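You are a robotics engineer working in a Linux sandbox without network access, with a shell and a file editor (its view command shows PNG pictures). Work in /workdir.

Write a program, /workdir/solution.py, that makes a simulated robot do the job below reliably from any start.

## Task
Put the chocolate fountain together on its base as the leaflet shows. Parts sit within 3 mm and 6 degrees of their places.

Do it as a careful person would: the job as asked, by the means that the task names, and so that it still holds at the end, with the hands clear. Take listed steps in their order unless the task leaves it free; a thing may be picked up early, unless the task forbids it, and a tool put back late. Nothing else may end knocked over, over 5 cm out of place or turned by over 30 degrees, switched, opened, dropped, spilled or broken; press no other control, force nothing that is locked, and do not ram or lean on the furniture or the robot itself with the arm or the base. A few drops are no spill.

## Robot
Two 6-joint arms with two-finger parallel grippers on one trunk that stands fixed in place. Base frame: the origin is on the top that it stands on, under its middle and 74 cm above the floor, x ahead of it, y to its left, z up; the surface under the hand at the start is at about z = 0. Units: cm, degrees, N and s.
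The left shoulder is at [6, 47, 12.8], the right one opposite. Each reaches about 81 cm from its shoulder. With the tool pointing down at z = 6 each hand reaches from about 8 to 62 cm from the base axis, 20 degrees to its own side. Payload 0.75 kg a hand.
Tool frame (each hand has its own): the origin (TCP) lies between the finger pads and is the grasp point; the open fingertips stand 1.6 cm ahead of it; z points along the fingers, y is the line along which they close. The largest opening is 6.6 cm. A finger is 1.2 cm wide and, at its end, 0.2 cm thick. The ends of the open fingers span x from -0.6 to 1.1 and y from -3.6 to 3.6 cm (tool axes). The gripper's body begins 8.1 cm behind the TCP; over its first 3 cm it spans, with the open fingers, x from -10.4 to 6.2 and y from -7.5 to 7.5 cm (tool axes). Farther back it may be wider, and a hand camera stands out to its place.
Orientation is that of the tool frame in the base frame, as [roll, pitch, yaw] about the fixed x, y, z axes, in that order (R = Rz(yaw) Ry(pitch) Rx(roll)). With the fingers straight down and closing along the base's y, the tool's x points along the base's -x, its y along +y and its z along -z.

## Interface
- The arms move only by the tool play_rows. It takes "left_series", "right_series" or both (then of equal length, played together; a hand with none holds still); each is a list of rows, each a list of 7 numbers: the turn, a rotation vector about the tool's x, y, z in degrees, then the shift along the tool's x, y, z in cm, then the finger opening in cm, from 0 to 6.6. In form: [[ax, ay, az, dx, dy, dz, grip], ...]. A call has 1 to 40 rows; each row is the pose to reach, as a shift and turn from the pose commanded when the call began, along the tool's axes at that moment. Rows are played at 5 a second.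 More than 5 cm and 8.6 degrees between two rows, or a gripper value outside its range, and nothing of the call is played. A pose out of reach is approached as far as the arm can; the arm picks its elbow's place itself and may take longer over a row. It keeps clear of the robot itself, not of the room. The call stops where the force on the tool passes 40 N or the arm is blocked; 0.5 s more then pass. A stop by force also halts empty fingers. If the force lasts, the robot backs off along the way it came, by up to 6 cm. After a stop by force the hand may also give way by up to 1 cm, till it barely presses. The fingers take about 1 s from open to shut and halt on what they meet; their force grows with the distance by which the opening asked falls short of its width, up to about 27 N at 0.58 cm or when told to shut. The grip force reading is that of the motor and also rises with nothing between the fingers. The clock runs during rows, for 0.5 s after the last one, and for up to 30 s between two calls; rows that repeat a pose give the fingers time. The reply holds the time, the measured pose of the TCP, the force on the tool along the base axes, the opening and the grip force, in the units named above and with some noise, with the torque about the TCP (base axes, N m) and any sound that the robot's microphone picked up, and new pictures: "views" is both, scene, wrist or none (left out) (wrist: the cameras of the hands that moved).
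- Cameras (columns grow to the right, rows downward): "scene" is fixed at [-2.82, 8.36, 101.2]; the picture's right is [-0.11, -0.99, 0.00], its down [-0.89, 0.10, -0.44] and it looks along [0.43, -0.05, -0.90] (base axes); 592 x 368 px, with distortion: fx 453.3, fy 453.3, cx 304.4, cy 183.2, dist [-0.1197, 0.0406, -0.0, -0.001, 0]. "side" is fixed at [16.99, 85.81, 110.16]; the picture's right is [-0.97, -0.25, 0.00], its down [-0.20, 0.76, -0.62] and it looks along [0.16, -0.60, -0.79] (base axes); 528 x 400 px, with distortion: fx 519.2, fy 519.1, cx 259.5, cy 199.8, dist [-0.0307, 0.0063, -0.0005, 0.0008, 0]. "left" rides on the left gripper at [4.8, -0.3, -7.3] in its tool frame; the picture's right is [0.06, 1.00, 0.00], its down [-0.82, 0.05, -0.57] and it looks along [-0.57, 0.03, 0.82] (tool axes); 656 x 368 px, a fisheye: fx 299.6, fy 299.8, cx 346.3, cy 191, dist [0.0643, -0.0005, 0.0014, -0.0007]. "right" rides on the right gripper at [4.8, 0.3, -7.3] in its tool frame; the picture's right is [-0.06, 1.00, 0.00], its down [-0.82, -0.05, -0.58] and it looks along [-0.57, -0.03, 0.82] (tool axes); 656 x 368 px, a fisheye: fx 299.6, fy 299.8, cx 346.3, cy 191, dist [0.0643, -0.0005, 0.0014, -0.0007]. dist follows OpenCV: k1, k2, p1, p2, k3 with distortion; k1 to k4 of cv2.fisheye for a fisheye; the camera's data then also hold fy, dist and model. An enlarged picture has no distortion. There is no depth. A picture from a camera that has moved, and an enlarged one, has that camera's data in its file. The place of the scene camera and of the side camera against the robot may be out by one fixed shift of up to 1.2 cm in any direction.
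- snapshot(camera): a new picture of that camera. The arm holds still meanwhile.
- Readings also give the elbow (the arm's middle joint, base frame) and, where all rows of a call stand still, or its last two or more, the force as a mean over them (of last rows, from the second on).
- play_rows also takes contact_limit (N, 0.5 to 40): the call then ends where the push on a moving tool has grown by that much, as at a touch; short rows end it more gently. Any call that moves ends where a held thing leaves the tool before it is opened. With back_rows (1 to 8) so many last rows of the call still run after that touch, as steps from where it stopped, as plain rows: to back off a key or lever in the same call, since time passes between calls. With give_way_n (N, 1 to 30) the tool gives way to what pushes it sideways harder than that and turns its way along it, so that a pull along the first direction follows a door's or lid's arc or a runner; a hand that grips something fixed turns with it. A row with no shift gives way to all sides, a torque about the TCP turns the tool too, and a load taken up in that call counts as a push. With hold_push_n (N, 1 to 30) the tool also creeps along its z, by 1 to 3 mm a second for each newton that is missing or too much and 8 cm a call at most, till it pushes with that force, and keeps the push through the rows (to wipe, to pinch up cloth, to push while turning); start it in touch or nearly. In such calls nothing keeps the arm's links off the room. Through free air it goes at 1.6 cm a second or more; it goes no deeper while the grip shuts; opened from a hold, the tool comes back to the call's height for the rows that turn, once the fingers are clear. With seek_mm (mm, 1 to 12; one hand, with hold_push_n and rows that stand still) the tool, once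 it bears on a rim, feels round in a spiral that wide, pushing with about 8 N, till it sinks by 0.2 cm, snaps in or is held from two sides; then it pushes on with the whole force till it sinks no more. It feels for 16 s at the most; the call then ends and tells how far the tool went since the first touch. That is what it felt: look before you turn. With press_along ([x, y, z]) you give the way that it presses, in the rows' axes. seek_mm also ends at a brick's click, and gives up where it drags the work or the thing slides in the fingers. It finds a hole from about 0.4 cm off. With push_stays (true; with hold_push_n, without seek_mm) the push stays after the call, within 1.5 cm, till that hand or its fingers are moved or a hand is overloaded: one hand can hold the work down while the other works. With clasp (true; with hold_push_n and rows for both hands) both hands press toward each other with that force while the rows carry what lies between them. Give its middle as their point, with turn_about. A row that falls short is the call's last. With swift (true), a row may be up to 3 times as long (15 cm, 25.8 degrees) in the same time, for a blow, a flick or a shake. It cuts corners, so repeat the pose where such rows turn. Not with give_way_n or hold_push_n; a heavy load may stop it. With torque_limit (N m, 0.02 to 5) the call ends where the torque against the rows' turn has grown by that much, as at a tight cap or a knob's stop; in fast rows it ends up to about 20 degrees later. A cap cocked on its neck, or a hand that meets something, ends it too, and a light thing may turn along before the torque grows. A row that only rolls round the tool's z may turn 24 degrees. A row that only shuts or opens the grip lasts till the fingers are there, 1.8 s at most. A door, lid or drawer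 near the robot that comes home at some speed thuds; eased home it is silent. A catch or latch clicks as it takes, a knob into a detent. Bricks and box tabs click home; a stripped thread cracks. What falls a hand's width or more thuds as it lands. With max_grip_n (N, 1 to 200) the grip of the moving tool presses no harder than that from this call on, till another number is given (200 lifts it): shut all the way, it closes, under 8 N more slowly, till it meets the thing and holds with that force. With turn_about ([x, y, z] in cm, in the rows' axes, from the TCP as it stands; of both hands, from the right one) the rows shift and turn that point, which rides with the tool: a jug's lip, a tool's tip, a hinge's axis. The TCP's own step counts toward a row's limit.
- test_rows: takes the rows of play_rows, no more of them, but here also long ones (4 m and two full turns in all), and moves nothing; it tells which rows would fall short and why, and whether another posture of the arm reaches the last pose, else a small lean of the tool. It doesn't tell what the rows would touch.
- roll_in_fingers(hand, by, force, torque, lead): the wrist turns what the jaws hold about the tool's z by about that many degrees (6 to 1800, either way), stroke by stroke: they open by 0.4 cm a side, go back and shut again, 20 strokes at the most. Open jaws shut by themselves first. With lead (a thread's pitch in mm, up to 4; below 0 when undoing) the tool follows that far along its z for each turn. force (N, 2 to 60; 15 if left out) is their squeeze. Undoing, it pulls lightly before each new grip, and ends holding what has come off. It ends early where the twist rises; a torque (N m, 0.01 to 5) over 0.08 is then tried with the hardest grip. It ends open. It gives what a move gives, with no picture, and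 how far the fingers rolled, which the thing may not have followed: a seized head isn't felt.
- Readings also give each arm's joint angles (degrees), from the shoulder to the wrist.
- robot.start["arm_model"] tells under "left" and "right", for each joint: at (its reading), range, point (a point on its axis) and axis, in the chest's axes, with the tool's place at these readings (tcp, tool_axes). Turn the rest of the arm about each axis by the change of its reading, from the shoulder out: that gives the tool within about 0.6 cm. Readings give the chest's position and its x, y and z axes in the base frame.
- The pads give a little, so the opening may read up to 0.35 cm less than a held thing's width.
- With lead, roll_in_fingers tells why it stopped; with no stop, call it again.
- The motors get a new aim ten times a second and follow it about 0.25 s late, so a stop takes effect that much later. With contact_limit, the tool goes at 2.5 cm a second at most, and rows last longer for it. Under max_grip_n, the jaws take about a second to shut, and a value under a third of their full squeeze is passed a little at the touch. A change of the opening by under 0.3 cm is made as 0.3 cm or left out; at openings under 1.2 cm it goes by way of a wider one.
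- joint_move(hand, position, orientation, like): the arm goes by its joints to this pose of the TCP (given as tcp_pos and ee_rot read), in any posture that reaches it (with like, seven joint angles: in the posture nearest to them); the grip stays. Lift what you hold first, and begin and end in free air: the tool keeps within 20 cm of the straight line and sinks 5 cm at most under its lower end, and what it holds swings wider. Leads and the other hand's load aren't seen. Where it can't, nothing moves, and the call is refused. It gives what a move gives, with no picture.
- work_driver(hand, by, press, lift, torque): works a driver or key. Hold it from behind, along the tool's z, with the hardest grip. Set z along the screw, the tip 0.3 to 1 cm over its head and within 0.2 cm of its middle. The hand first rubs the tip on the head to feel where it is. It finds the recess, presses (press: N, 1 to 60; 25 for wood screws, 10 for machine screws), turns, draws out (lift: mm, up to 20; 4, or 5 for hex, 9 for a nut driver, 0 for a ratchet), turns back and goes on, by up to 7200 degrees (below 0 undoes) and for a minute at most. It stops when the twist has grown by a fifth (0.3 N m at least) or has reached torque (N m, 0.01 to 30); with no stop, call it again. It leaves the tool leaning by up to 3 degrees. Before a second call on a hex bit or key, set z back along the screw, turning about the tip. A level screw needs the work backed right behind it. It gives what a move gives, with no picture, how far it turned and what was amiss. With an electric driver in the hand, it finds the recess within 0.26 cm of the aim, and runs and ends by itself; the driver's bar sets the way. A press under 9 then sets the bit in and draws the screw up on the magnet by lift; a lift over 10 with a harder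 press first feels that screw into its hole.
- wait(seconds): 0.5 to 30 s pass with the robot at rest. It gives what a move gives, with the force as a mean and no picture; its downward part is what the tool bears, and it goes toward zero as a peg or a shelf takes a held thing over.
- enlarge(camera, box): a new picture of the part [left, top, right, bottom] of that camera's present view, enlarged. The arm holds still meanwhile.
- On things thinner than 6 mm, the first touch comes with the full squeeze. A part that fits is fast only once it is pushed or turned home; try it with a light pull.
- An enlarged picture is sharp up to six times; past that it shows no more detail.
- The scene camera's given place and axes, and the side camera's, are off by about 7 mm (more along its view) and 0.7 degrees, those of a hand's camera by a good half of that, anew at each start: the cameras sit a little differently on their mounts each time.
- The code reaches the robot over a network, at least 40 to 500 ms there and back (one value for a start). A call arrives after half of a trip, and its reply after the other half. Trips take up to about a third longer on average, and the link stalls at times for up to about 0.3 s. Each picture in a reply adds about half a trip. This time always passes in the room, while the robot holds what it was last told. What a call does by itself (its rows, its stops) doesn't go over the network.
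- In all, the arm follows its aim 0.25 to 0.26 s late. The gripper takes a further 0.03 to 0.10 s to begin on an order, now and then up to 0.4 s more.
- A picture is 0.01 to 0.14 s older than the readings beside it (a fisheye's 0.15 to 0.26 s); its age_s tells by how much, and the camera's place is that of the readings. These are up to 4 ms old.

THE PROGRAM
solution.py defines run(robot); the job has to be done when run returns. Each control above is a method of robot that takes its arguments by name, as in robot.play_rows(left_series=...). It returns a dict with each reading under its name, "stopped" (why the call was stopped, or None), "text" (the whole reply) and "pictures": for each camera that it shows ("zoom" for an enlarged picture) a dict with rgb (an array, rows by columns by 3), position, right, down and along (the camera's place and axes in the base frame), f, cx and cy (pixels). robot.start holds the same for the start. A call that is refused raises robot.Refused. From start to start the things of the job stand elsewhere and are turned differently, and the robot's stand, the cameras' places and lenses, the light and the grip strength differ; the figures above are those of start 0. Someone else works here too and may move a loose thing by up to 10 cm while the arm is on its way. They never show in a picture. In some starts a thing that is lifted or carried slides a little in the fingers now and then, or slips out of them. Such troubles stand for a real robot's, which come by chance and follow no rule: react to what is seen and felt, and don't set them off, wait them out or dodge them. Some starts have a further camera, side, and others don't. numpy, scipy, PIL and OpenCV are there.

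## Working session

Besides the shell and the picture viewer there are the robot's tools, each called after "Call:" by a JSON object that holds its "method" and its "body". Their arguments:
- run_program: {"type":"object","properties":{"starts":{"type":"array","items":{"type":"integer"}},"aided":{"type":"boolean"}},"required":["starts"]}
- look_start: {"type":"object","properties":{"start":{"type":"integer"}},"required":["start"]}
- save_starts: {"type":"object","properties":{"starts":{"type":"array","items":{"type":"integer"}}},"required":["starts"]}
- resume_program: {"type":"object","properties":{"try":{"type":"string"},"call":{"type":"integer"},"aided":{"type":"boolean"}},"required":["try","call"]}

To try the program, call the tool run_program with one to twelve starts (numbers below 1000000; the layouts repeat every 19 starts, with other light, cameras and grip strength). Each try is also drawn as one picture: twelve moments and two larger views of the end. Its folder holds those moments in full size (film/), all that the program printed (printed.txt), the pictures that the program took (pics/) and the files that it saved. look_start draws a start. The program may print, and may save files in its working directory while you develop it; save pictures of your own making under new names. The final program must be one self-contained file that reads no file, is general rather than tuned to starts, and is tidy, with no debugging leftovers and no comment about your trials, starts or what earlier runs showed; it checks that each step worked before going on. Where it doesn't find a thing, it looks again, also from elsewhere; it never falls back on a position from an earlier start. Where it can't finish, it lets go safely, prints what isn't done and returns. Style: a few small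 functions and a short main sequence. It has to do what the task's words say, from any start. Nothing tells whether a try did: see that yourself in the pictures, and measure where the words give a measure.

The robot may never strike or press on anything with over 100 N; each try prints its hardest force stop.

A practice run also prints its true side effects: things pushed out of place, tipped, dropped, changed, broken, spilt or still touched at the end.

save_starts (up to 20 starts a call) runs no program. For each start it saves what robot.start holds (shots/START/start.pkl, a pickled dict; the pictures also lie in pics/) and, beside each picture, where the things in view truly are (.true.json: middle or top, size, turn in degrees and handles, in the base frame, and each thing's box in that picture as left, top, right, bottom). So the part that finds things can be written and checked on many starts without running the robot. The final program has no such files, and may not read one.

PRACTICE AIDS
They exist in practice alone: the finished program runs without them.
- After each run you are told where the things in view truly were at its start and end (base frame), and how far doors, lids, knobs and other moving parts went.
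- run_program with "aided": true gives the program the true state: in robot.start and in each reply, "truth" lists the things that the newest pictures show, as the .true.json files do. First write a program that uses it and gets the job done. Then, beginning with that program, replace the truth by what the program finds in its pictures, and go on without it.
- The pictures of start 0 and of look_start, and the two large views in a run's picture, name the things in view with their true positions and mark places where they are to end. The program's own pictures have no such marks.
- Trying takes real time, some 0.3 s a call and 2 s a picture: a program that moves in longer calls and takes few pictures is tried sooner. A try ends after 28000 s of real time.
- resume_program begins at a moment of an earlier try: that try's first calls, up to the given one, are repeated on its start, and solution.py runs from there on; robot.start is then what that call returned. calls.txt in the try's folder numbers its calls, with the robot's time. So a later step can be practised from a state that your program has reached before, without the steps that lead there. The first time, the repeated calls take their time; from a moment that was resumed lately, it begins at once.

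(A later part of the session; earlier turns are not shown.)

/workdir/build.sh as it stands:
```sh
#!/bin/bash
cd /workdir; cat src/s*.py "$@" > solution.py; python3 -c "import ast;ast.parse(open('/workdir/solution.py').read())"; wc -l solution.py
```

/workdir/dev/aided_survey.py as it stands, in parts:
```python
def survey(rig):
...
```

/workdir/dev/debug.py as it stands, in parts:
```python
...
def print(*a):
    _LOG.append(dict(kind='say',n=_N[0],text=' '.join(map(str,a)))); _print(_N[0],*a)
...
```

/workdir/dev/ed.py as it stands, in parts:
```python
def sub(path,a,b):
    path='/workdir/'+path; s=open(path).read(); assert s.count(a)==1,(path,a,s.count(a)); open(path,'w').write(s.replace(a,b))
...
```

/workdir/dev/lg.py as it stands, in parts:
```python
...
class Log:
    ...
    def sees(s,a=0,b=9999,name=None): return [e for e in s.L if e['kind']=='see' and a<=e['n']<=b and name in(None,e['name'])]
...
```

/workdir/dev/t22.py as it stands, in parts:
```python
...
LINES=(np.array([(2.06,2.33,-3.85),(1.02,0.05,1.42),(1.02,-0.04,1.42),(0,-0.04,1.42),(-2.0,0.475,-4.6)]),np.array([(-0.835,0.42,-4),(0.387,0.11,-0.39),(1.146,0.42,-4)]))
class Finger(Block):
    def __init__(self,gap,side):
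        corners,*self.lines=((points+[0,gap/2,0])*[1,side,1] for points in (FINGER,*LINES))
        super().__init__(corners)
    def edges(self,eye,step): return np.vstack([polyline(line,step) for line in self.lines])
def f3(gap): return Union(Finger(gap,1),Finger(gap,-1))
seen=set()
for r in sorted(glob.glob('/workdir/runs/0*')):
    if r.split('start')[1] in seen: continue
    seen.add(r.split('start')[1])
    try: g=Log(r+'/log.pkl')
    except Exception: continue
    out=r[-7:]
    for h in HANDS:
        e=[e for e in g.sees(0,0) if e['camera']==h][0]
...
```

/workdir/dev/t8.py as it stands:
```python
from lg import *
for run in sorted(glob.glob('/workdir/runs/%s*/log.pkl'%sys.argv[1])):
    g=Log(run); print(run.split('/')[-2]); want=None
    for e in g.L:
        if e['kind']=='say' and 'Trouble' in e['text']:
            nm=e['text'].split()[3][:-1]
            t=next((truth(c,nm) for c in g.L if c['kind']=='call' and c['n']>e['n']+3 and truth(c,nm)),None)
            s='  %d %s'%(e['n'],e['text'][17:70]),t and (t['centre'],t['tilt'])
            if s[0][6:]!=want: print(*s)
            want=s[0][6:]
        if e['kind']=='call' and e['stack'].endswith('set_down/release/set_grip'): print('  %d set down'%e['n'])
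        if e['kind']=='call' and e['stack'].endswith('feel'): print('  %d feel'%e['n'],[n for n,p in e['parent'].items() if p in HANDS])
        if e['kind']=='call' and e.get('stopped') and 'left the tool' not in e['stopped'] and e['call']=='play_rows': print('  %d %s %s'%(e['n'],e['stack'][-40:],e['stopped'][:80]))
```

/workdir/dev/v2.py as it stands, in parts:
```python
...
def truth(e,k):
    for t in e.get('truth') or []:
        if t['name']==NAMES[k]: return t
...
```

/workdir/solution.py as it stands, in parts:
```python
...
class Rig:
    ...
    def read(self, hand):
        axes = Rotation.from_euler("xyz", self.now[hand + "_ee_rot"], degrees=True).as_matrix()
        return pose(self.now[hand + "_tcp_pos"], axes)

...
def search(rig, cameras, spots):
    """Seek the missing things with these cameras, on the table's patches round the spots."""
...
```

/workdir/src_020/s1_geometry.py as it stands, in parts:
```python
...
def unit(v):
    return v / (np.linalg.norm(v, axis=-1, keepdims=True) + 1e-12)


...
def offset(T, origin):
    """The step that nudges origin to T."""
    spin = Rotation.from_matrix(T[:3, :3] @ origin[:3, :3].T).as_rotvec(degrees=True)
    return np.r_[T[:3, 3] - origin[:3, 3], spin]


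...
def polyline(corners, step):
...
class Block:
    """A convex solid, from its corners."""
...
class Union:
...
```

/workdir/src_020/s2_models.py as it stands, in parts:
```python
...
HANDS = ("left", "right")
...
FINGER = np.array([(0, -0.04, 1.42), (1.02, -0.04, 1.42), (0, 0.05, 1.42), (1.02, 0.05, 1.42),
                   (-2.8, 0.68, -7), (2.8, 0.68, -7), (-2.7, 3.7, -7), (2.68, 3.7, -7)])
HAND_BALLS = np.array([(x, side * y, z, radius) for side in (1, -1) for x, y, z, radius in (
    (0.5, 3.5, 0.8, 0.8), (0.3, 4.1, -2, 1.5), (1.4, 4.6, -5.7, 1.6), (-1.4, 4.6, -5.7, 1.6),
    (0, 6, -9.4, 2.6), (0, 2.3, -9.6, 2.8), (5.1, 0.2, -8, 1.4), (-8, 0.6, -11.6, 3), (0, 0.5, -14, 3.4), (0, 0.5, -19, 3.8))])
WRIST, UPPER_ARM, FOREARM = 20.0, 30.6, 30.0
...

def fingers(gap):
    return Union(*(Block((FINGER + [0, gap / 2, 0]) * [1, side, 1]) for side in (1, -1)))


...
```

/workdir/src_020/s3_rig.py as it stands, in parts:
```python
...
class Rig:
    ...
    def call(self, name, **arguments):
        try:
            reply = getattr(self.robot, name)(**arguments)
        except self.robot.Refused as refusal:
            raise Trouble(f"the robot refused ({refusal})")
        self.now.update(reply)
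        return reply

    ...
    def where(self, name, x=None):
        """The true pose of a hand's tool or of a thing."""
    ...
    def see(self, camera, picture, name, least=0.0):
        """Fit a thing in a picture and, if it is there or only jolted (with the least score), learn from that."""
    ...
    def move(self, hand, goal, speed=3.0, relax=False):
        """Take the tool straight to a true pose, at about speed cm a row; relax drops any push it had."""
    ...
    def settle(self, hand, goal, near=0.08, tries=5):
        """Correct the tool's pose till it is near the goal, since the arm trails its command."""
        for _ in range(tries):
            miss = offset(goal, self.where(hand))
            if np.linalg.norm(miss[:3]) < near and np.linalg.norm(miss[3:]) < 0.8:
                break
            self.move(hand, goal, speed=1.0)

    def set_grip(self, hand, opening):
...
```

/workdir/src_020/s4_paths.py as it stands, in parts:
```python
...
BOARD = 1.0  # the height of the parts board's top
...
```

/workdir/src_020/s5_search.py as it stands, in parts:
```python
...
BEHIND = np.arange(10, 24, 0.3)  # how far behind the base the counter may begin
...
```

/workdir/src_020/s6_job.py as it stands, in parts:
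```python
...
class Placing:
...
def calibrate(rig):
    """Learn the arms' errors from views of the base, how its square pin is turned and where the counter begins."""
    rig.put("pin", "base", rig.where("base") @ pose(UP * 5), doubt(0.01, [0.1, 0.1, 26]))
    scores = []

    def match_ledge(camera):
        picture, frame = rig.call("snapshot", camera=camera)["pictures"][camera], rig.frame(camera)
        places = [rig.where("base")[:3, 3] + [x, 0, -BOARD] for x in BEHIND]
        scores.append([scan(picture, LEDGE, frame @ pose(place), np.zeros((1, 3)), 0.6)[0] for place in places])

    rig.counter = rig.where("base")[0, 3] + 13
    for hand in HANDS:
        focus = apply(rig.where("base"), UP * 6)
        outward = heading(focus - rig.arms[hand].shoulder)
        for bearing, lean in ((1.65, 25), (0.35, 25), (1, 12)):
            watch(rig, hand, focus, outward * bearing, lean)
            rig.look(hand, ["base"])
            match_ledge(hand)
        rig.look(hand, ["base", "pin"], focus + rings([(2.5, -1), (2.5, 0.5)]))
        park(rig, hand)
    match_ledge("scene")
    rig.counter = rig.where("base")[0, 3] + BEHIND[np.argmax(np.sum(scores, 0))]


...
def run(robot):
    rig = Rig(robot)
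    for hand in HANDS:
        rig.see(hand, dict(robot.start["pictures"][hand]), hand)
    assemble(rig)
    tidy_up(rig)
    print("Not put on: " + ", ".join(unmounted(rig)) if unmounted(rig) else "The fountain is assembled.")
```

```bash
cd /workdir/dev && cat ed.py && cat > /tmp/e1.py <<'E'
from ed import *
sub(M,'''                   (-2.8, 0.68, -7), (2.8, 0.68, -7), (-2.7, 3.7, -7), (2.68, 3.7, -7)])
''','''                   (-2.8, 0.68, -7), (2.8, 0.68, -7), (-2.7, 3.7, -7), (2.68, 3.7, -7)])
FINGER_RIM = np.array([(2.06, 2.33, -3.85), (1.02, 0.05, 1.42), (1.02, -0.04, 1.42), (0, -0.04, 1.42), (-2, 0.475, -4.6)])
FINGER_WINDOW = np.array([(-0.835, 0.42, -4), (0.387, 0.11, -0.39), (1.146, 0.42, -4)])
''')
sub(M,'''def fingers(gap):
    return Union(*(Block((FINGER + [0, gap / 2, 0]) * [1, side, 1]) for side in (1, -1)))
''','''class Finger(Block):
    """A finger, with the edges that its hand's camera sees."""

    def __init__(self, gap, side):
        corners, *self.lines = ((points + [0, gap / 2, 0]) * [1, side, 1] for points in (FINGER, FINGER_RIM, FINGER_WINDOW))
        super().__init__(corners)

    def edges(self, eye, step):
        return np.vstack([polyline(line, step) for line in self.lines])


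def fingers(gap):
    return Union(Finger(gap, 1), Finger(gap, -1))
''')
sub(R,'''        """Correct the tool's pose till it is near the goal, since the arm trails its command."""
        for _ in range(tries):
            miss = offset(goal, self.where(hand))
            if np.linalg.norm(miss[:3]) < near and np.linalg.norm(miss[3:]) < 0.8:
                break
            self.move(hand, goal, speed=1.0)
''','''        """Correct the tool's pose, since the arm trails its command, till it is near the goal or bears on something."""
        for _ in range(tries):
            miss = offset(goal, self.where(hand))
            if np.linalg.norm(miss[:3]) < near and np.linalg.norm(miss[3:]) < 0.8:
                break
            if unit(miss[:3]) @ self.now[hand + "_wrist_force"] < -12:
                self.move(hand, self.where(hand), relax=True)
                break
            self.move(hand, goal, speed=1.0)
''')
sub(J,'''    """Learn the arms' errors from views of the base, how its square pin is turned and where the counter begins."""''','''    """Learn the errors of arms and cameras, how the base's square pin is turned and where the counter begins."""''')
sub(J,'''    def match_ledge(camera):
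        picture, frame = rig.call("snapshot", camera=camera)["pictures"][camera], rig.frame(camera)
        places = [rig.where("base")[:3, 3] + [x, 0, -BOARD] for x in BEHIND]
''','''    def survey(camera):
        picture = rig.call("snapshot", camera=camera)["pictures"][camera]
        if camera in HANDS:
            rig.see(camera, picture, camera, least=0.7)
        frame, places = rig.frame(camera), [rig.where("base")[:3, 3] + [x, 0, -BOARD] for x in BEHIND]
''')
sub(J,'''            match_ledge(hand)
''','''            survey(hand)
''')
sub(J,'''    match_ledge("scene")
''','''    survey("scene")
''')
sub(J,'''rig.see(hand, dict(robot.start["pictures"][hand]), hand)''','''rig.see(hand, dict(robot.start["pictures"][hand]), hand, least=0.7)''')
E
PYTHONPATH=. python3 /tmp/e1.py && cd .. && ./build.sh dev/debug.py && cd dev && python3 - <<'E'
import sys; sys.argv=['x']
from lg import *
# force along the miss in free-air settles of earlier runs
import collections
v=[]
for r in sorted(glob.glob('/workdir/runs/02*')):
    g=Log(r+'/log.pkl'); C=[e for e in g.L if e['kind']=='call' and e['call']=='play_rows']
    for a,b in zip(C,C[1:]):
        if 'settle' in b['stack']:
            h=[k for k in b['args'] if k.endswith('series')][0][:-7]
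            f=np.linalg.norm(a[h+'_wrist_force']); v.append(f)
            if f>10 and 'start51' not in r: print(r[-11:],a['n'],b['stack'][-40:],a[h+'_wrist_force'])
print(len(v),np.percentile(v,[50,90,99]))
E
```

```text
def sub(path,a,b):
    path='/workdir/'+path; s=open(path).read(); assert s.count(a)==1,(path,a,s.count(a)); open(path,'w').write(s.replace(a,b))
def span(path,a,b,new):
    path='/workdir/'+path; s=open(path).read(); i=s.index(a); j=s.index(b,i+1) if b else len(s); open(path,'w').write(s[:i]+new+s[j:])
G,M,R,P,S,J='src/s1_geometry.py','src/s2_models.py','src/s3_rig.py','src/s4_paths.py','src/s5_search.py','src/s6_job.py'
1568 solution.py
691 [ 3.354  7.01  30.483]
```

Call:
{"method": "run_program", "body": {"starts": [51,52,53,54,55,56], "aided": true}}

```text
start 51: the program ran to its end; ended at 907 s after 585 calls; force stops 0; side effects: none; picture: runs/022_start51/film.png
truly, at the start (base frame, cm): chocolate fountain base middle [31.2, 5.2, 4.9], turned -89.0 degrees; fountain auger middle [36.0, 20.3, 8.9], turned -89.0 degrees; fountain tube middle [37.7, -12.1, 8.5], turned -165.0 degrees; large fountain tier middle [35.2, 34.9, 2.6], turned -148.0 degrees; medium fountain tier middle [24.5, -20.1, 2.6], turned 172.0 degrees; small fountain tier middle [40.1, -26.4, 2.6], turned -14.0 degrees; auger guide middle [42.2, 19.3, 1.9], turned -52.0 degrees; fountain crown middle [24.9, -9.9, 2.8], turned -89.0 degrees; blue parts board middle [30.2, 5.2, 1.2], turned -89.0 degrees; fountain leaflet middle [60.1, 21.0, 28.6], turned -85.0 degrees; waffle iron cord middle [63.0, -27.0, 16.9]; waffle iron lid middle [67.0, -9.8, 24.2], turned to -0.0 degrees (shut 0.0, open 100.0); waffle iron middle [67.0, -11.5, 18.9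], turned 180.0 degrees; waffle iron plug middle [64.0, -32.3, 24.3], turned 180.0 degrees; waffle iron dial middle [72.8, -1.3, 18.9], turned to 0.0 degrees (shut 0.0, open 90.0)
truly, at the end (base frame, cm): chocolate fountain base middle [31.2, 5.2, 4.9], turned -89.0 degrees; fountain auger middle [31.3, 5.2, 13.9], turned -88.0 degrees; fountain tube middle [31.3, 5.2, 13.5], turned -150.0 degrees; large fountain tier middle [31.3, 5.2, 11.7], turned -163.0 degrees; medium fountain tier middle [31.3, 5.2, 14.9], turned -143.0 degrees; small fountain tier middle [31.3, 5.2, 18.1], turned 67.0 degrees; auger guide middle [31.3, 5.2, 21.3], turned -49.0 degrees; fountain crown middle [31.3, 5.2, 21.4], turned -117.0 degrees
truly, parts that move: waffle iron lid turns from 0 (shut) to 100 (open) degrees: -0 at the start, -0 to -0 on the way, -0 at the end; waffle iron dial turns from 0 (shut) to 90 (open) degrees: 0 at the start, 0 to 0 on the way, 0 at the end; top baking drawer slides from 0 (shut) to 392 (open) mm: 0 at the start, 0 to 0 on the way, 0 at the end; second baking drawer slides from 0 (shut) to 392 (open) mm: 0 at the start, 0 to 0 on the way, 0 at the end
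383 Trouble with the small: it slipped out of the fingers.
585 The fountain is assembled.
585 calls 585 pics 254 cpu 192 clock 907.3

start 52: the program ran to its end; ended at 850 s after 562 calls; force stops 0; side effects: none; picture: runs/022_start52/film.png
truly, at the start (base frame, cm): chocolate fountain base middle [33.2, 0.6, 4.9], turned -89.0 degrees; fountain auger middle [38.0, 15.7, 8.9], turned -89.0 degrees; fountain tube middle [28.1, -16.7, 8.5], turned -120.0 degrees; large fountain tier middle [20.3, 32.0, 2.6], turned 130.0 degrees; medium fountain tier middle [25.1, -32.5, 2.6], turned 173.0 degrees; small fountain tier middle [37.7, -27.5, 2.6], turned -89.0 degrees; auger guide middle [32.7, 19.2, 1.9], turned 166.0 degrees; fountain crown middle [19.5, -14.1, 2.8], turned -142.0 degrees; blue parts board middle [32.2, 0.6, 1.2], turned -89.0 degrees; fountain leaflet middle [60.5, 17.2, 28.6], turned -86.0 degrees; waffle iron cord middle [63.0, -32.0, 16.9]; waffle iron plug middle [64.0, -37.3, 24.3], turned 180.0 degrees; waffle iron lid middle [67.0, -14.9, 24.2], turned to -0.0 degrees (shut 0.0, open 100.0); waffle iron middle [67.0, -16.6, 18.9], turned 180.0 degrees; waffle iron dial middle [72.8, -6.3, 18.9], turned to 0.0 degrees (shut 0.0, open 90.0)
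truly, at the end (base frame, cm): chocolate fountain base middle [33.2, 0.6, 4.9], turned -89.0 degrees; fountain auger middle [33.2, 0.6, 13.9], turned -179.0 degrees; fountain tube middle [33.3, 0.6, 13.5], turned -89.0 degrees; large fountain tier middle [33.3, 0.6, 11.7], turned 164.0 degrees; medium fountain tier middle [33.3, 0.6, 14.9], turned 152.0 degrees; small fountain tier middle [33.3, 0.6, 18.1], turned -30.0 degrees; auger guide middle [33.2, 0.6, 21.3], turned 105.0 degrees; fountain crown middle [33.3, 0.6, 21.4], turned -143.0 degrees; waffle iron plug middle [64.0, -37.3, 24.3], turned 180.0 degrees
truly, parts that move: waffle iron lid turns from 0 (shut) to 100 (open) degrees: -0 at the start, -0 to -0 on the way, -0 at the end; waffle iron dial turns from 0 (shut) to 90 (open) degrees: 0 at the start, 0 to 0 on the way, 0 at the end; top baking drawer slides from 0 (shut) to 392 (open) mm: 0 at the start, 0 to 0 on the way, 0 at the end
306 Trouble with the medium: it slipped out of the fingers.
562 The fountain is assembled.
562 calls 562 pics 257 cpu 178 clock 850.1

start 53: the program ran to its end; ended at 760 s after 569 calls; force stops 0; side effects: none; picture: runs/022_start53/film.png
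truly, at the start (base frame, cm): chocolate fountain base middle [37.8, 4.7, 4.9], turned -173.0 degrees; fountain auger middle [36.6, 18.5, 8.9], turned -89.0 degrees; fountain tube middle [45.4, -15.9, 8.4], turned -131.0 degrees; large fountain tier middle [32.6, 36.7, 2.6], turned -81.0 degrees; medium fountain tier middle [25.6, -24.6, 2.6], turned -89.0 degrees; small fountain tier middle [40.8, -27.0, 2.6], turned 3.0 degrees; auger guide middle [38.5, 23.6, 1.9], turned 141.0 degrees; fountain crown middle [20.2, -11.5, 2.8], turned -19.0 degrees; blue parts board middle [30.8, 3.5, 1.2], turned -89.0 degrees; fountain leaflet middle [60.0, 15.3, 28.6], turned -96.0 degrees; waffle iron lid middle [67.0, -14.9, 24.2], turned to -0.0 degrees (shut 0.0, open 100.0); waffle iron middle [67.0, -16.6, 18.9], turned 180.0 degrees; waffle iron dial middle [72.8, -6.3, 18.9], turned to 0.0 degrees (shut 0.0, open 90.0); waffle iron cord middle [63.0, -32.0, 16.9]
truly, at the end (base frame, cm): chocolate fountain base middle [37.8, 4.7, 4.9], turned -173.0 degrees; fountain auger middle [37.7, 4.7, 13.9], turned -83.0 degrees; fountain tube middle [37.8, 4.7, 13.5], turned -101.0 degrees; large fountain tier middle [37.9, 4.7, 11.7], turned -111.0 degrees; medium fountain tier middle [37.9, 4.7, 14.9], turned -44.0 degrees; small fountain tier middle [37.8, 4.7, 18.1], turned 64.0 degrees; auger guide middle [37.8, 4.7, 21.3], turned 143.0 degrees; fountain crown middle [37.9, 4.6, 21.4], turned -18.0 degrees; waffle iron plug middle [64.0, -37.3, 24.3], turned 180.0 degrees
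truly, parts that move: waffle iron lid turns from 0 (shut) to 100 (open) degrees: -0 at the start, -0 to -0 on the way, -0 at the end; waffle iron dial turns from 0 (shut) to 90 (open) degrees: 0 at the start, 0 to 0 on the way, 0 at the end; top baking drawer slides from 0 (shut) to 392 (open) mm: 0 at the start, 0 to 0 on the way, 0 at the end; second baking drawer slides from 0 (shut) to 392 (open) mm: 0 at the start, 0 to 0 on the way, 0 at the end
387 Trouble with the small: it is not where it was seen.
569 The fountain is assembled.
569 calls 569 pics 269 cpu 181 clock 759.8

start 54: the program ran to its end; ended at 730 s after 531 calls; force stops 0; side effects: none; picture: runs/022_start54/film.png
truly, at the start (base frame, cm): chocolate fountain base middle [37.2, 8.2, 4.9], turned -92.0 degrees; fountain auger middle [42.7, 23.1, 8.9], turned -92.0 degrees; fountain tube middle [36.6, -6.4, 8.5], turned 144.0 degrees; large fountain tier middle [42.2, 40.0, 2.6], turned 114.0 degrees; medium fountain tier middle [28.5, -26.8, 2.6], turned 117.0 degrees; small fountain tier middle [43.3, -16.6, 2.6], turned -169.0 degrees; auger guide middle [31.2, 23.5, 1.9], turned -92.0 degrees; fountain crown middle [44.6, -29.9, 2.8], turned -90.0 degrees; blue parts board middle [36.2, 8.3, 1.2], turned -92.0 degrees; fountain leaflet middle [67.4, 20.4, 28.6], turned -92.0 degrees; waffle iron cord middle [68.0, -27.0, 16.9]; waffle iron lid middle [72.0, -9.9, 24.2], turned to -0.0 degrees (shut 0.0, open 100.0); waffle iron middle [72.0, -11.6, 18.9], turned 180.0 degrees; waffle iron plug middle [69.0, -32.3, 24.3], turned 180.0 degrees; bread at home book middle [65.6, -26.6, -3.5], turned 0.0 degrees
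truly, at the end (base frame, cm): chocolate fountain base middle [37.2, 8.2, 4.9], turned -92.0 degrees; fountain auger middle [37.2, 8.2, 13.9], turned -92.0 degrees; fountain tube middle [37.2, 8.3, 13.5], turned 127.0 degrees; large fountain tier middle [37.3, 8.2, 11.7], turned 82.0 degrees; medium fountain tier middle [37.2, 8.3, 14.9], turned 102.0 degrees; small fountain tier middle [37.2, 8.2, 18.1], turned -109.0 degrees; auger guide middle [37.2, 8.3, 21.3], turned -93.0 degrees; fountain crown middle [37.2, 8.3, 21.4], turned -91.0 degrees
truly, parts that move: waffle iron lid turns from 0 (shut) to 100 (open) degrees: -0 at the start, -0 to -0 on the way, -0 at the end; top baking drawer slides from 0 (shut) to 392 (open) mm: 0 at the start, 0 to 0 on the way, 0 at the end; waffle iron dial turns from 0 (shut) to 90 (open) degrees: 0 at the start, 0 to 0 on the way, 0 at the end
531 The fountain is assembled.
531 calls 531 pics 225 cpu 168 clock 729.7

start 55: the program ran to its end; ended at 860 s after 560 calls; force stops 0; side effects: none; picture: runs/022_start55/film.png
truly, at the start (base frame, cm): chocolate fountain base middle [34.2, 4.5, 4.9], turned 14.0 degrees; fountain auger middle [41.1, 19.3, 8.9], turned -88.0 degrees; fountain tube middle [36.8, -11.1, 8.5], turned 87.0 degrees; large fountain tier middle [25.1, 33.1, 2.6], turned -47.0 degrees; medium fountain tier middle [30.2, -26.1, 2.6], turned 53.0 degrees; small fountain tier middle [46.4, -21.6, 2.6], turned 17.0 degrees; auger guide middle [33.7, 18.9, 1.9], turned -31.0 degrees; fountain crown middle [26.9, -12.4, 2.8], turned 5.0 degrees; blue parts board middle [35.5, 4.1, 1.2], turned -88.0 degrees; fountain leaflet middle [64.7, 22.6, 28.6], turned -93.0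 degrees; waffle iron cord middle [68.0, -27.0, 16.9]; waffle iron plug middle [69.0, -32.3, 24.3], turned 180.0 degrees; waffle iron lid middle [72.0, -9.8, 24.2], turned to -0.0 degrees (shut 0.0, open 100.0); waffle iron middle [72.0, -11.5, 18.9], turned 180.0 degrees
truly, at the end (base frame, cm): chocolate fountain base middle [34.2, 4.5, 4.9], turned 14.0 degrees; fountain auger middle [34.2, 4.5, 13.9], turned -76.0 degrees; fountain tube middle [34.2, 4.6, 13.5], turned 103.0 degrees; large fountain tier middle [34.3, 4.6, 11.7], turned -77.0 degrees; medium fountain tier middle [34.2, 4.6, 14.9], turned 53.0 degrees; small fountain tier middle [34.2, 4.5, 18.1], turned 93.0 degrees; auger guide middle [34.2, 4.6, 21.3], turned -33.0 degrees; fountain crown middle [34.3, 4.6, 21.4], turned 5.0 degrees
truly, parts that move: waffle iron lid turns from 0 (shut) to 100 (open) degrees: -0 at the start, -0 to -0 on the way, -0 at the end; waffle iron dial turns from 0 (shut) to 90 (open) degrees: 0 at the start, 0 to 0 on the way, 0 at the end; top baking drawer slides from 0 (shut) to 392 (open) mm: 0 at the start, 0 to 0 on the way, 0 at the end
560 The fountain is assembled.
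560 calls 560 pics 247 cpu 178 clock 860.2

start 56: the program ran to its end; ended at 870 s after 527 calls; force stops 0; side effects: none; picture: runs/022_start56/film.png
truly, at the start (base frame, cm): chocolate fountain base middle [31.7, 8.1, 4.9], turned -110.0 degrees; fountain auger middle [41.1, 22.5, 8.9], turned -89.0 degrees; fountain tube middle [47.5, 3.2, 8.5], turned 78.0 degrees; large fountain tier middle [44.2, 32.0, 2.6], turned -173.0 degrees; medium fountain tier middle [30.0, -20.6, 2.6], turned -89.0 degrees; small fountain tier middle [46.8, -17.7, 2.6], turned -121.0 degrees; auger guide middle [48.0, 16.1, 1.9], turned 176.0 degrees; fountain crown middle [29.9, -7.6, 2.8], turned -89.0 degrees; blue parts board middle [35.2, 7.4, 1.2], turned -89.0 degrees; fountain leaflet middle [68.0, 21.2, 28.6], turned -91.0 degrees; waffle iron lid middle [72.0, -9.9, 24.2], turned to -0.0 degrees (shut 0.0, open 100.0); waffle iron middle [72.0, -11.6, 18.9], turned 180.0 degrees; waffle iron cord middle [68.0, -27.0, 16.9]; waffle iron plug middle [69.0, -32.3, 24.3], turned 180.0 degrees; waffle iron dial middle [77.8, -1.3, 18.9], turned to 0.0 degrees (shut 0.0, open 90.0)
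truly, at the end (base frame, cm): chocolate fountain base middle [31.7, 8.1, 4.9], turned -110.0 degrees; fountain auger middle [31.7, 8.1, 13.9], turned -109.0 degrees; fountain tube middle [31.8, 8.1, 13.5], turned 95.0 degrees; large fountain tier middle [31.8, 8.1, 11.7], turned 172.0 degrees; medium fountain tier middle [31.8, 8.1, 14.9], turned -121.0 degrees; small fountain tier middle [31.8, 8.1, 18.1], turned -63.0 degrees; auger guide middle [31.8, 8.1, 21.3], turned 178.0 degrees; fountain crown middle [31.8, 8.1, 21.4], turned -44.0 degrees
truly, parts that move: waffle iron lid turns from 0 (shut) to 100 (open) degrees: -0 at the start, -0 to -0 on the way, -0 at the end; waffle iron dial turns from 0 (shut) to 90 (open) degrees: 0 at the start, 0 to 0 on the way, 0 at the end; top baking drawer slides from 0 (shut) to 392 (open) mm: 0 at the start, 0 to 0 on the way, 0 at the end
527 The fountain is assembled.
527 calls 527 pics 230 cpu 190 clock 870.1
```

```bash
cd /workdir && cp -r src src_022 && cd dev && python3 t8.py 022 2>&1 | cut -c1-200 | head -30; cat drop.py; python3 - <<'E'
import sys; sys.argv=['x']
from lg import *
for r in sorted(glob.glob('/workdir/runs/022*')):
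    g=Log(r+'/log.pkl')
    print(r[-7:],[(e['camera'][0],round(e['fit'][2],2),e['ok']) for e in g.sees() if e['name'] in HANDS])
E
```

```text
022_start51
  383 small: it slipped out of the fingers. ([40.0, -26.4, 2.6], 0)
022_start52
  306 medium: it slipped out of the fingers. ([24.9, -32.4, 2.6], 0)
022_start53
  387 small: it is not where it was seen. ([35.4, -19.8, 2.6], 0)
022_start54
022_start55
022_start56


# ================================================================ development: let parts fall, to try the recovery
_place=place; _DROPS={}
def place(rig,name):
    if not _DROPS:
        r=np.random.default_rng(int(abs(sum(rig.robot.start['left_joint angles'])*1000))+_SEED)
        _DROPS.update({n:None for n in PARTS}); _DROPS.update({str(n):float(r.choice(_HEIGHTS)) for n in r.choice(_WHICH,_COUNT,replace=False)})
    h=_DROPS[name]; hand=rig.holder(name)
    if h is None or threaded(rig,name): return _place(rig,name)
    _DROPS[name]=None
    rig.move(hand,raised(rig.arms[hand],rig.where(hand),rig.where(hand)[2,3]+h),2.0)
    rig.grip[hand]=OPEN; rig.play(hand,np.zeros((2,6))); rig.move(hand,backed(rig.where(hand),2)); rig.grip[hand]=0.0; rig.forget(name)
    raise Trouble('LET GO at %d'%h)
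start51 [('l', np.float64(0.85), np.True_), ('r', np.float64(0.84), np.True_), ('l', np.float64(0.8), np.True_), ('l', np.float64(0.9), np.True_), ('l', np.float64(0.82), np.True_), ('r', np.float64(0.74), np.True_), ('r', np.float64(0.85), np.True_), ('r', np.float64(0.86), np.True_)]
start52 [('l', np.float64(0.89), np.True_), ('r', np.float64(0.89), np.True_), ('l', np.float64(0.86), np.True_), ('l', np.float64(0.91), np.True_), ('l', np.float64(0.83), np.True_), ('r', np.float64(0.72), np.False_), ('r', np.float64(0.92), np.True_), ('r', np.float64(0.85), np.True_)]
start53 [('l', np.float64(0.87), np.True_), ('r', np.float64(0.88), np.True_), ('l', np.float64(0.7), np.True_), ('l', np.float64(0.79), np.True_), ('l', np.float64(0.82), np.True_), ('r', np.float64(0.79), np.True_), ('r', np.float64(0.84), np.True_), ('r', np.float64(0.83), np.True_)]
start54 [('l', np.float64(0.87), np.True_), ('r', np.float64(0.82), np.True_), ('l', np.float64(0.78), np.True_), ('l', np.float64(0.87), np.True_), ('l', np.float64(0.85), np.True_), ('r', np.float64(0.77), np.True_), ('r', np.float64(0.8), np.True_), ('r', np.float64(0.79), np.True_)]
start55 [('l', np.float64(0.89), np.True_), ('r', np.float64(0.86), np.True_), ('l', np.float64(0.79), np.True_), ('l', np.float64(0.88), np.True_), ('l', np.float64(0.8), np.True_), ('r', np.float64(0.84), np.True_), ('r', np.float64(0.8), np.True_), ('r', np.float64(0.8), np.True_)]
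start56 [('l', np.float64(0.85), np.True_), ('r', np.float64(0.86), np.True_), ('l', np.float64(0.74), np.True_), ('l', np.float64(0.86), np.True_), ('l', np.float64(0.81), np.True_), ('r', np.float64(0.71), np.True_), ('r', np.float64(0.87), np.True_), ('r', np.float64(0.82), np.True_)]
```

```bash
cd /workdir && ./build.sh && (python3 -m pyflakes solution.py 2>&1 | head; python3 - <<'E'
import ast,collections,re
s=open('/workdir/solution.py').read(); t=ast.parse(s)
use=collections.Counter()
for n in ast.walk(t):
    if isinstance(n,ast.Name) and isinstance(n.ctx,ast.Load): use[n.id]+=1
    if isinstance(n,ast.Attribute) and isinstance(n.ctx,ast.Load): use[n.attr]+=1
defs=set()
for n in ast.walk(t):
    if isinstance(n,(ast.FunctionDef,ast.ClassDef)): defs.add(n.name)
    if isinstance(n,ast.Name) and isinstance(n.ctx,ast.Store): defs.add(n.id)
    if isinstance(n,ast.Attribute) and isinstance(n.ctx,ast.Store): defs.add(n.attr)
    if isinstance(n,ast.alias): defs.add(n.asname or n.name)
print('unused',[d for d in defs if not use[d]])
for f in ast.walk(t):
    if isinstance(f,ast.FunctionDef):
        names={n.id for n in ast.walk(f) if isinstance(n,ast.Name) and isinstance(n.ctx,ast.Load)}
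        un=[a.arg for a in f.args.args if a.arg not in names and a.arg!='self']+[n.id for n in ast.walk(f) if isinstance(n,ast.Name) and isinstance(n.ctx,ast.Store) and n.id not in names and n.id!='_']
        if un: print(f.name,un)
print('longest funcs',sorted(((f.end_lineno-f.lineno+1,f.name) for f in ast.walk(t) if isinstance(f,ast.FunctionDef)),reverse=True)[:8])
L=s.split('\n'); print('lines>120',sum(len(l)>120 for l in L),'max',max(map(len,L)))
print([l for l in L if re.search(r'open\(|pickle|truth|import os|print\(',l)])
E
)
```

```text
1510 solution.py
python3.13: No module named pyflakes
unused ['_']
edges ['eye']
longest funcs [(28, 'slide_base'), (27, 'pick'), (24, 'calibrate'), (23, 'play'), (22, '__init__'), (21, 'travel'), (21, 'see'), (21, 'scan')]
lines>120 20 max 141
['            print(f"Trouble with the {name}: {trouble}.")', '    print("Not put on: " + ", ".join(unmounted(rig)) if unmounted(rig) else "The fountain is assembled.")']
```

```bash
cd /workdir/dev && python3 - <<'E'
import sys; sys.argv=['x']
from lg import *
for r in sorted(glob.glob('/workdir/runs/0*')):
    try: g=Log(r+'/log.pkl')
    except Exception: continue
    C=[e for e in g.L if e['kind']=='call']
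    for s in g.L:
        if s['kind']=='say' and ('slipped' in s['text']):
            name=s['text'].split()[3][:-1]; e=[c for c in C if c['n']==s['n']][0]
            h=[k for k in e['args'] if k.endswith('series')][0][:-7]
            t=next((truth(c,name) for c in C if c['n']>s['n']+3 and c.get('truth') and truth(c,name)),None)
            print(r[-11:],name,e['stack'].split('advance/')[-1][:22],'tcp',np.round(e[h+'_tcp_pos']),'->',(np.round(t['centre'],1),t['tilt']) if t else None)
E
```

```text
016_start10 medium place/travel/move tcp [ 30. -23.  15.] -> (array([ 29.5, -22.6,   2.6]), 0)
/016_start9 medium pick/move tcp [ 31. -18.   8.] -> (array([ 30.3, -19.2,   2.6]), 0)
017_start20 large place/travel/move tcp [40. 38. 15.] -> (array([40.3, 38.8,  2.6]), 0)
017_start20 small place/travel/move tcp [37. -3. 31.] -> (array([36.2, -7.3,  2.6]), 0)
018_start19 tube place/travel/move tcp [44. -6. 34.] -> (array([32. , -1.8,  3.3]), 90)
018_start30 auger place/travel/move tcp [35. 21. 21.] -> (array([42.1, 17.2,  2.2]), 90)
018_start31 guide place/travel/move tcp [34. 27. 28.] -> (array([34.5, 27.5,  1.9]), 0)
019_start19 tube place/travel/move tcp [34. -3. 26.] -> (array([34.7, -5. ,  8.5]), 0)
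019_start30 crown place/travel/move tcp [ 26. -10.  25.] -> (array([27.8, -7.6,  2.8]), 0)
019_start30 crown pick/move tcp [28. -8.  8.] -> (array([27.5, -7.6,  2.8]), 0)
019_start37 large place/travel/move tcp [44. 32. 16.] -> (array([44. , 32.1,  2.6]), 0)
019_start41 crown place/travel/move tcp [30. -5. 18.] -> (array([34.7, -7.3,  3.5]), 70)
020_start19 medium place/travel/move tcp [35. -7. 28.] -> (array([33.7, -9.7,  2.6]), 0)
020_start43 small place/travel/move tcp [ 47. -22.  23.] -> (array([ 47.2, -21. ,   2.6]), 0)
021_start46 crown place/travel/move tcp [ 25. -16.  17.] -> (array([ 26.1, -16.5,   2.8]), 0)
021_start49 crown place/travel/move tcp [ 26. -10.  22.] -> (array([26.8, -9.8,  2.8]), 0)
021_start50 tube place/travel/move tcp [41.  0. 31.] -> (array([41.5, -0.1,  8.5]), 0)
021_start51 auger place/travel/move tcp [37. 20. 21.] -> (array([39.3, 10.6,  2.2]), 90)
022_start51 small place/travel/move tcp [ 40. -27.  21.] -> (array([ 40. , -26.4,   2.6]), 0)
022_start52 medium place/travel/move tcp [ 25. -32.  19.] -> (array([ 24.9, -32.4,   2.6]), 0)
```

```bash
cd /workdir && grep -n '.\{121,\}' src/*.py | cut -c1-175
```

```text
src/s1_geometry.py:153:            one, two = (nr * (reach * np.cos(a - bearing) - r) + nz * (eye[2] - z) > 0 for nr, nz in normals[[i - 1, i]])
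src/s1_geometry.py:196:        return ((np.hypot(p[..., 0], p[..., 1]) < self.radius - 0.02) & (abs(lap + angle - self.turns / 2) < self.turns / 2)
src/s2_models.py:52:FINGER_RIM = np.array([(2.06, 2.33, -3.85), (1.02, 0.05, 1.42), (1.02, -0.04, 1.42), (0, -0.04, 1.42), (-2, 0.475, -4.6)])
src/s2_models.py:56:    (0, 6, -9.4, 2.6), (0, 2.3, -9.6, 2.8), (5.1, 0.2, -8, 1.4), (-8, 0.6, -11.6, 3), (0, 0.5, -14, 3.4), (0, 0.5, -19, 3.8))])
src/s2_models.py:76:        corners, *self.lines = ((points + [0, gap / 2, 0]) * [1, side, 1] for points in (FINGER, FINGER_RIM, FINGER_WINDOW))
src/s3_rig.py:32:        self.posts = [(pose(0), 6.0, 100.0)] + [(pose(arm.shoulder * [1, 1, 0]), 8.0, 20.0) for arm in self.arms.values()]
src/s3_rig.py:137:        noise = doubt(0.015, [0.25, 0.25, 1.0], axes=T[:3, :3]) + block_diag(np.outer(ray, ray) * 0.006 ** 2, np.zeros((3, 3)))
src/s3_rig.py:145:            if evidence(moved) > 2.3 and moved.score > least and moved.count > 0.6 * found.count and (better or not fits):
src/s4_paths.py:22:    return rig.posts + [(rig.where(name), *SHAPES[name].corners.max(0)[[0, 2]]) for name in rig.parent if name not in but]
src/s4_paths.py:55:        return np.vstack([np.zeros((0, 4))] + [np.r_[np.c_[apply(T, balls[:, :3]), balls[:, 3]], arm.links(T)] for T in poses])
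src/s4_paths.py:96:    routes = [route(out, low, high, long_way) for out, low, long_way in product(exits, range(0, 43, 3), {False, wound}) for high in {0, low}]
src/s4_paths.py:121:        return 4 * room.crowding([T], 4.0) + 2 * rig.arms[hand].strain(T) + 3 * blocked + np.abs(change) @ [0.008, 0.02, 0.04]
src/s5_search.py:61:        found += [(*peak, picture) for peak in peaks(picture, shape, trials, frame[:3, :2].T, slack / count, grid, others[-1:])]
src/s5_search.py:62:    found = [f for f in sorted(found, key=lambda f: -f[0])[:200] if plausible(rig, name, np.linalg.inv(frame) @ f[1], camera)]
src/s6_job.py:76:    return sorted(((min(grasps(rig, name, T, onward)).cost + 2 * (T[2, 2] < 0.9), T) for T in free), key=lambda rest: rest[0])[:50]
src/s6_job.py:84:        choices = {(hand, grip, lean): 0.7 * (grip != grips[0]) for hand, grip, lean in product(HANDS, grips, range(-170, 181, 10))
src/s6_job.py:268:            return placing_cost(rig, room, name, hold) + swing(onto @ hold, rig.where(hand)) * (0.05 if threaded(rig, name) else 0.002)
src/s6_job.py:290:        points = apply(rig.where(self.name), rings([(max(SHAPES[self.name].corners[:, 0].max(), 3.0), z) for z in (-2, 4)]))
src/s6_job.py:308:        return lower(self.rig, self.hand, lambda down: self.goal(self.height() - down), lambda: self.height() < height, step)
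src/s6_job.py:412:            rig.move(hand, shifted(rig.where(hand), UP * (PARTS[name].over - on_axis(rig, name)[2, 3])), 0.6, relax=True)
```

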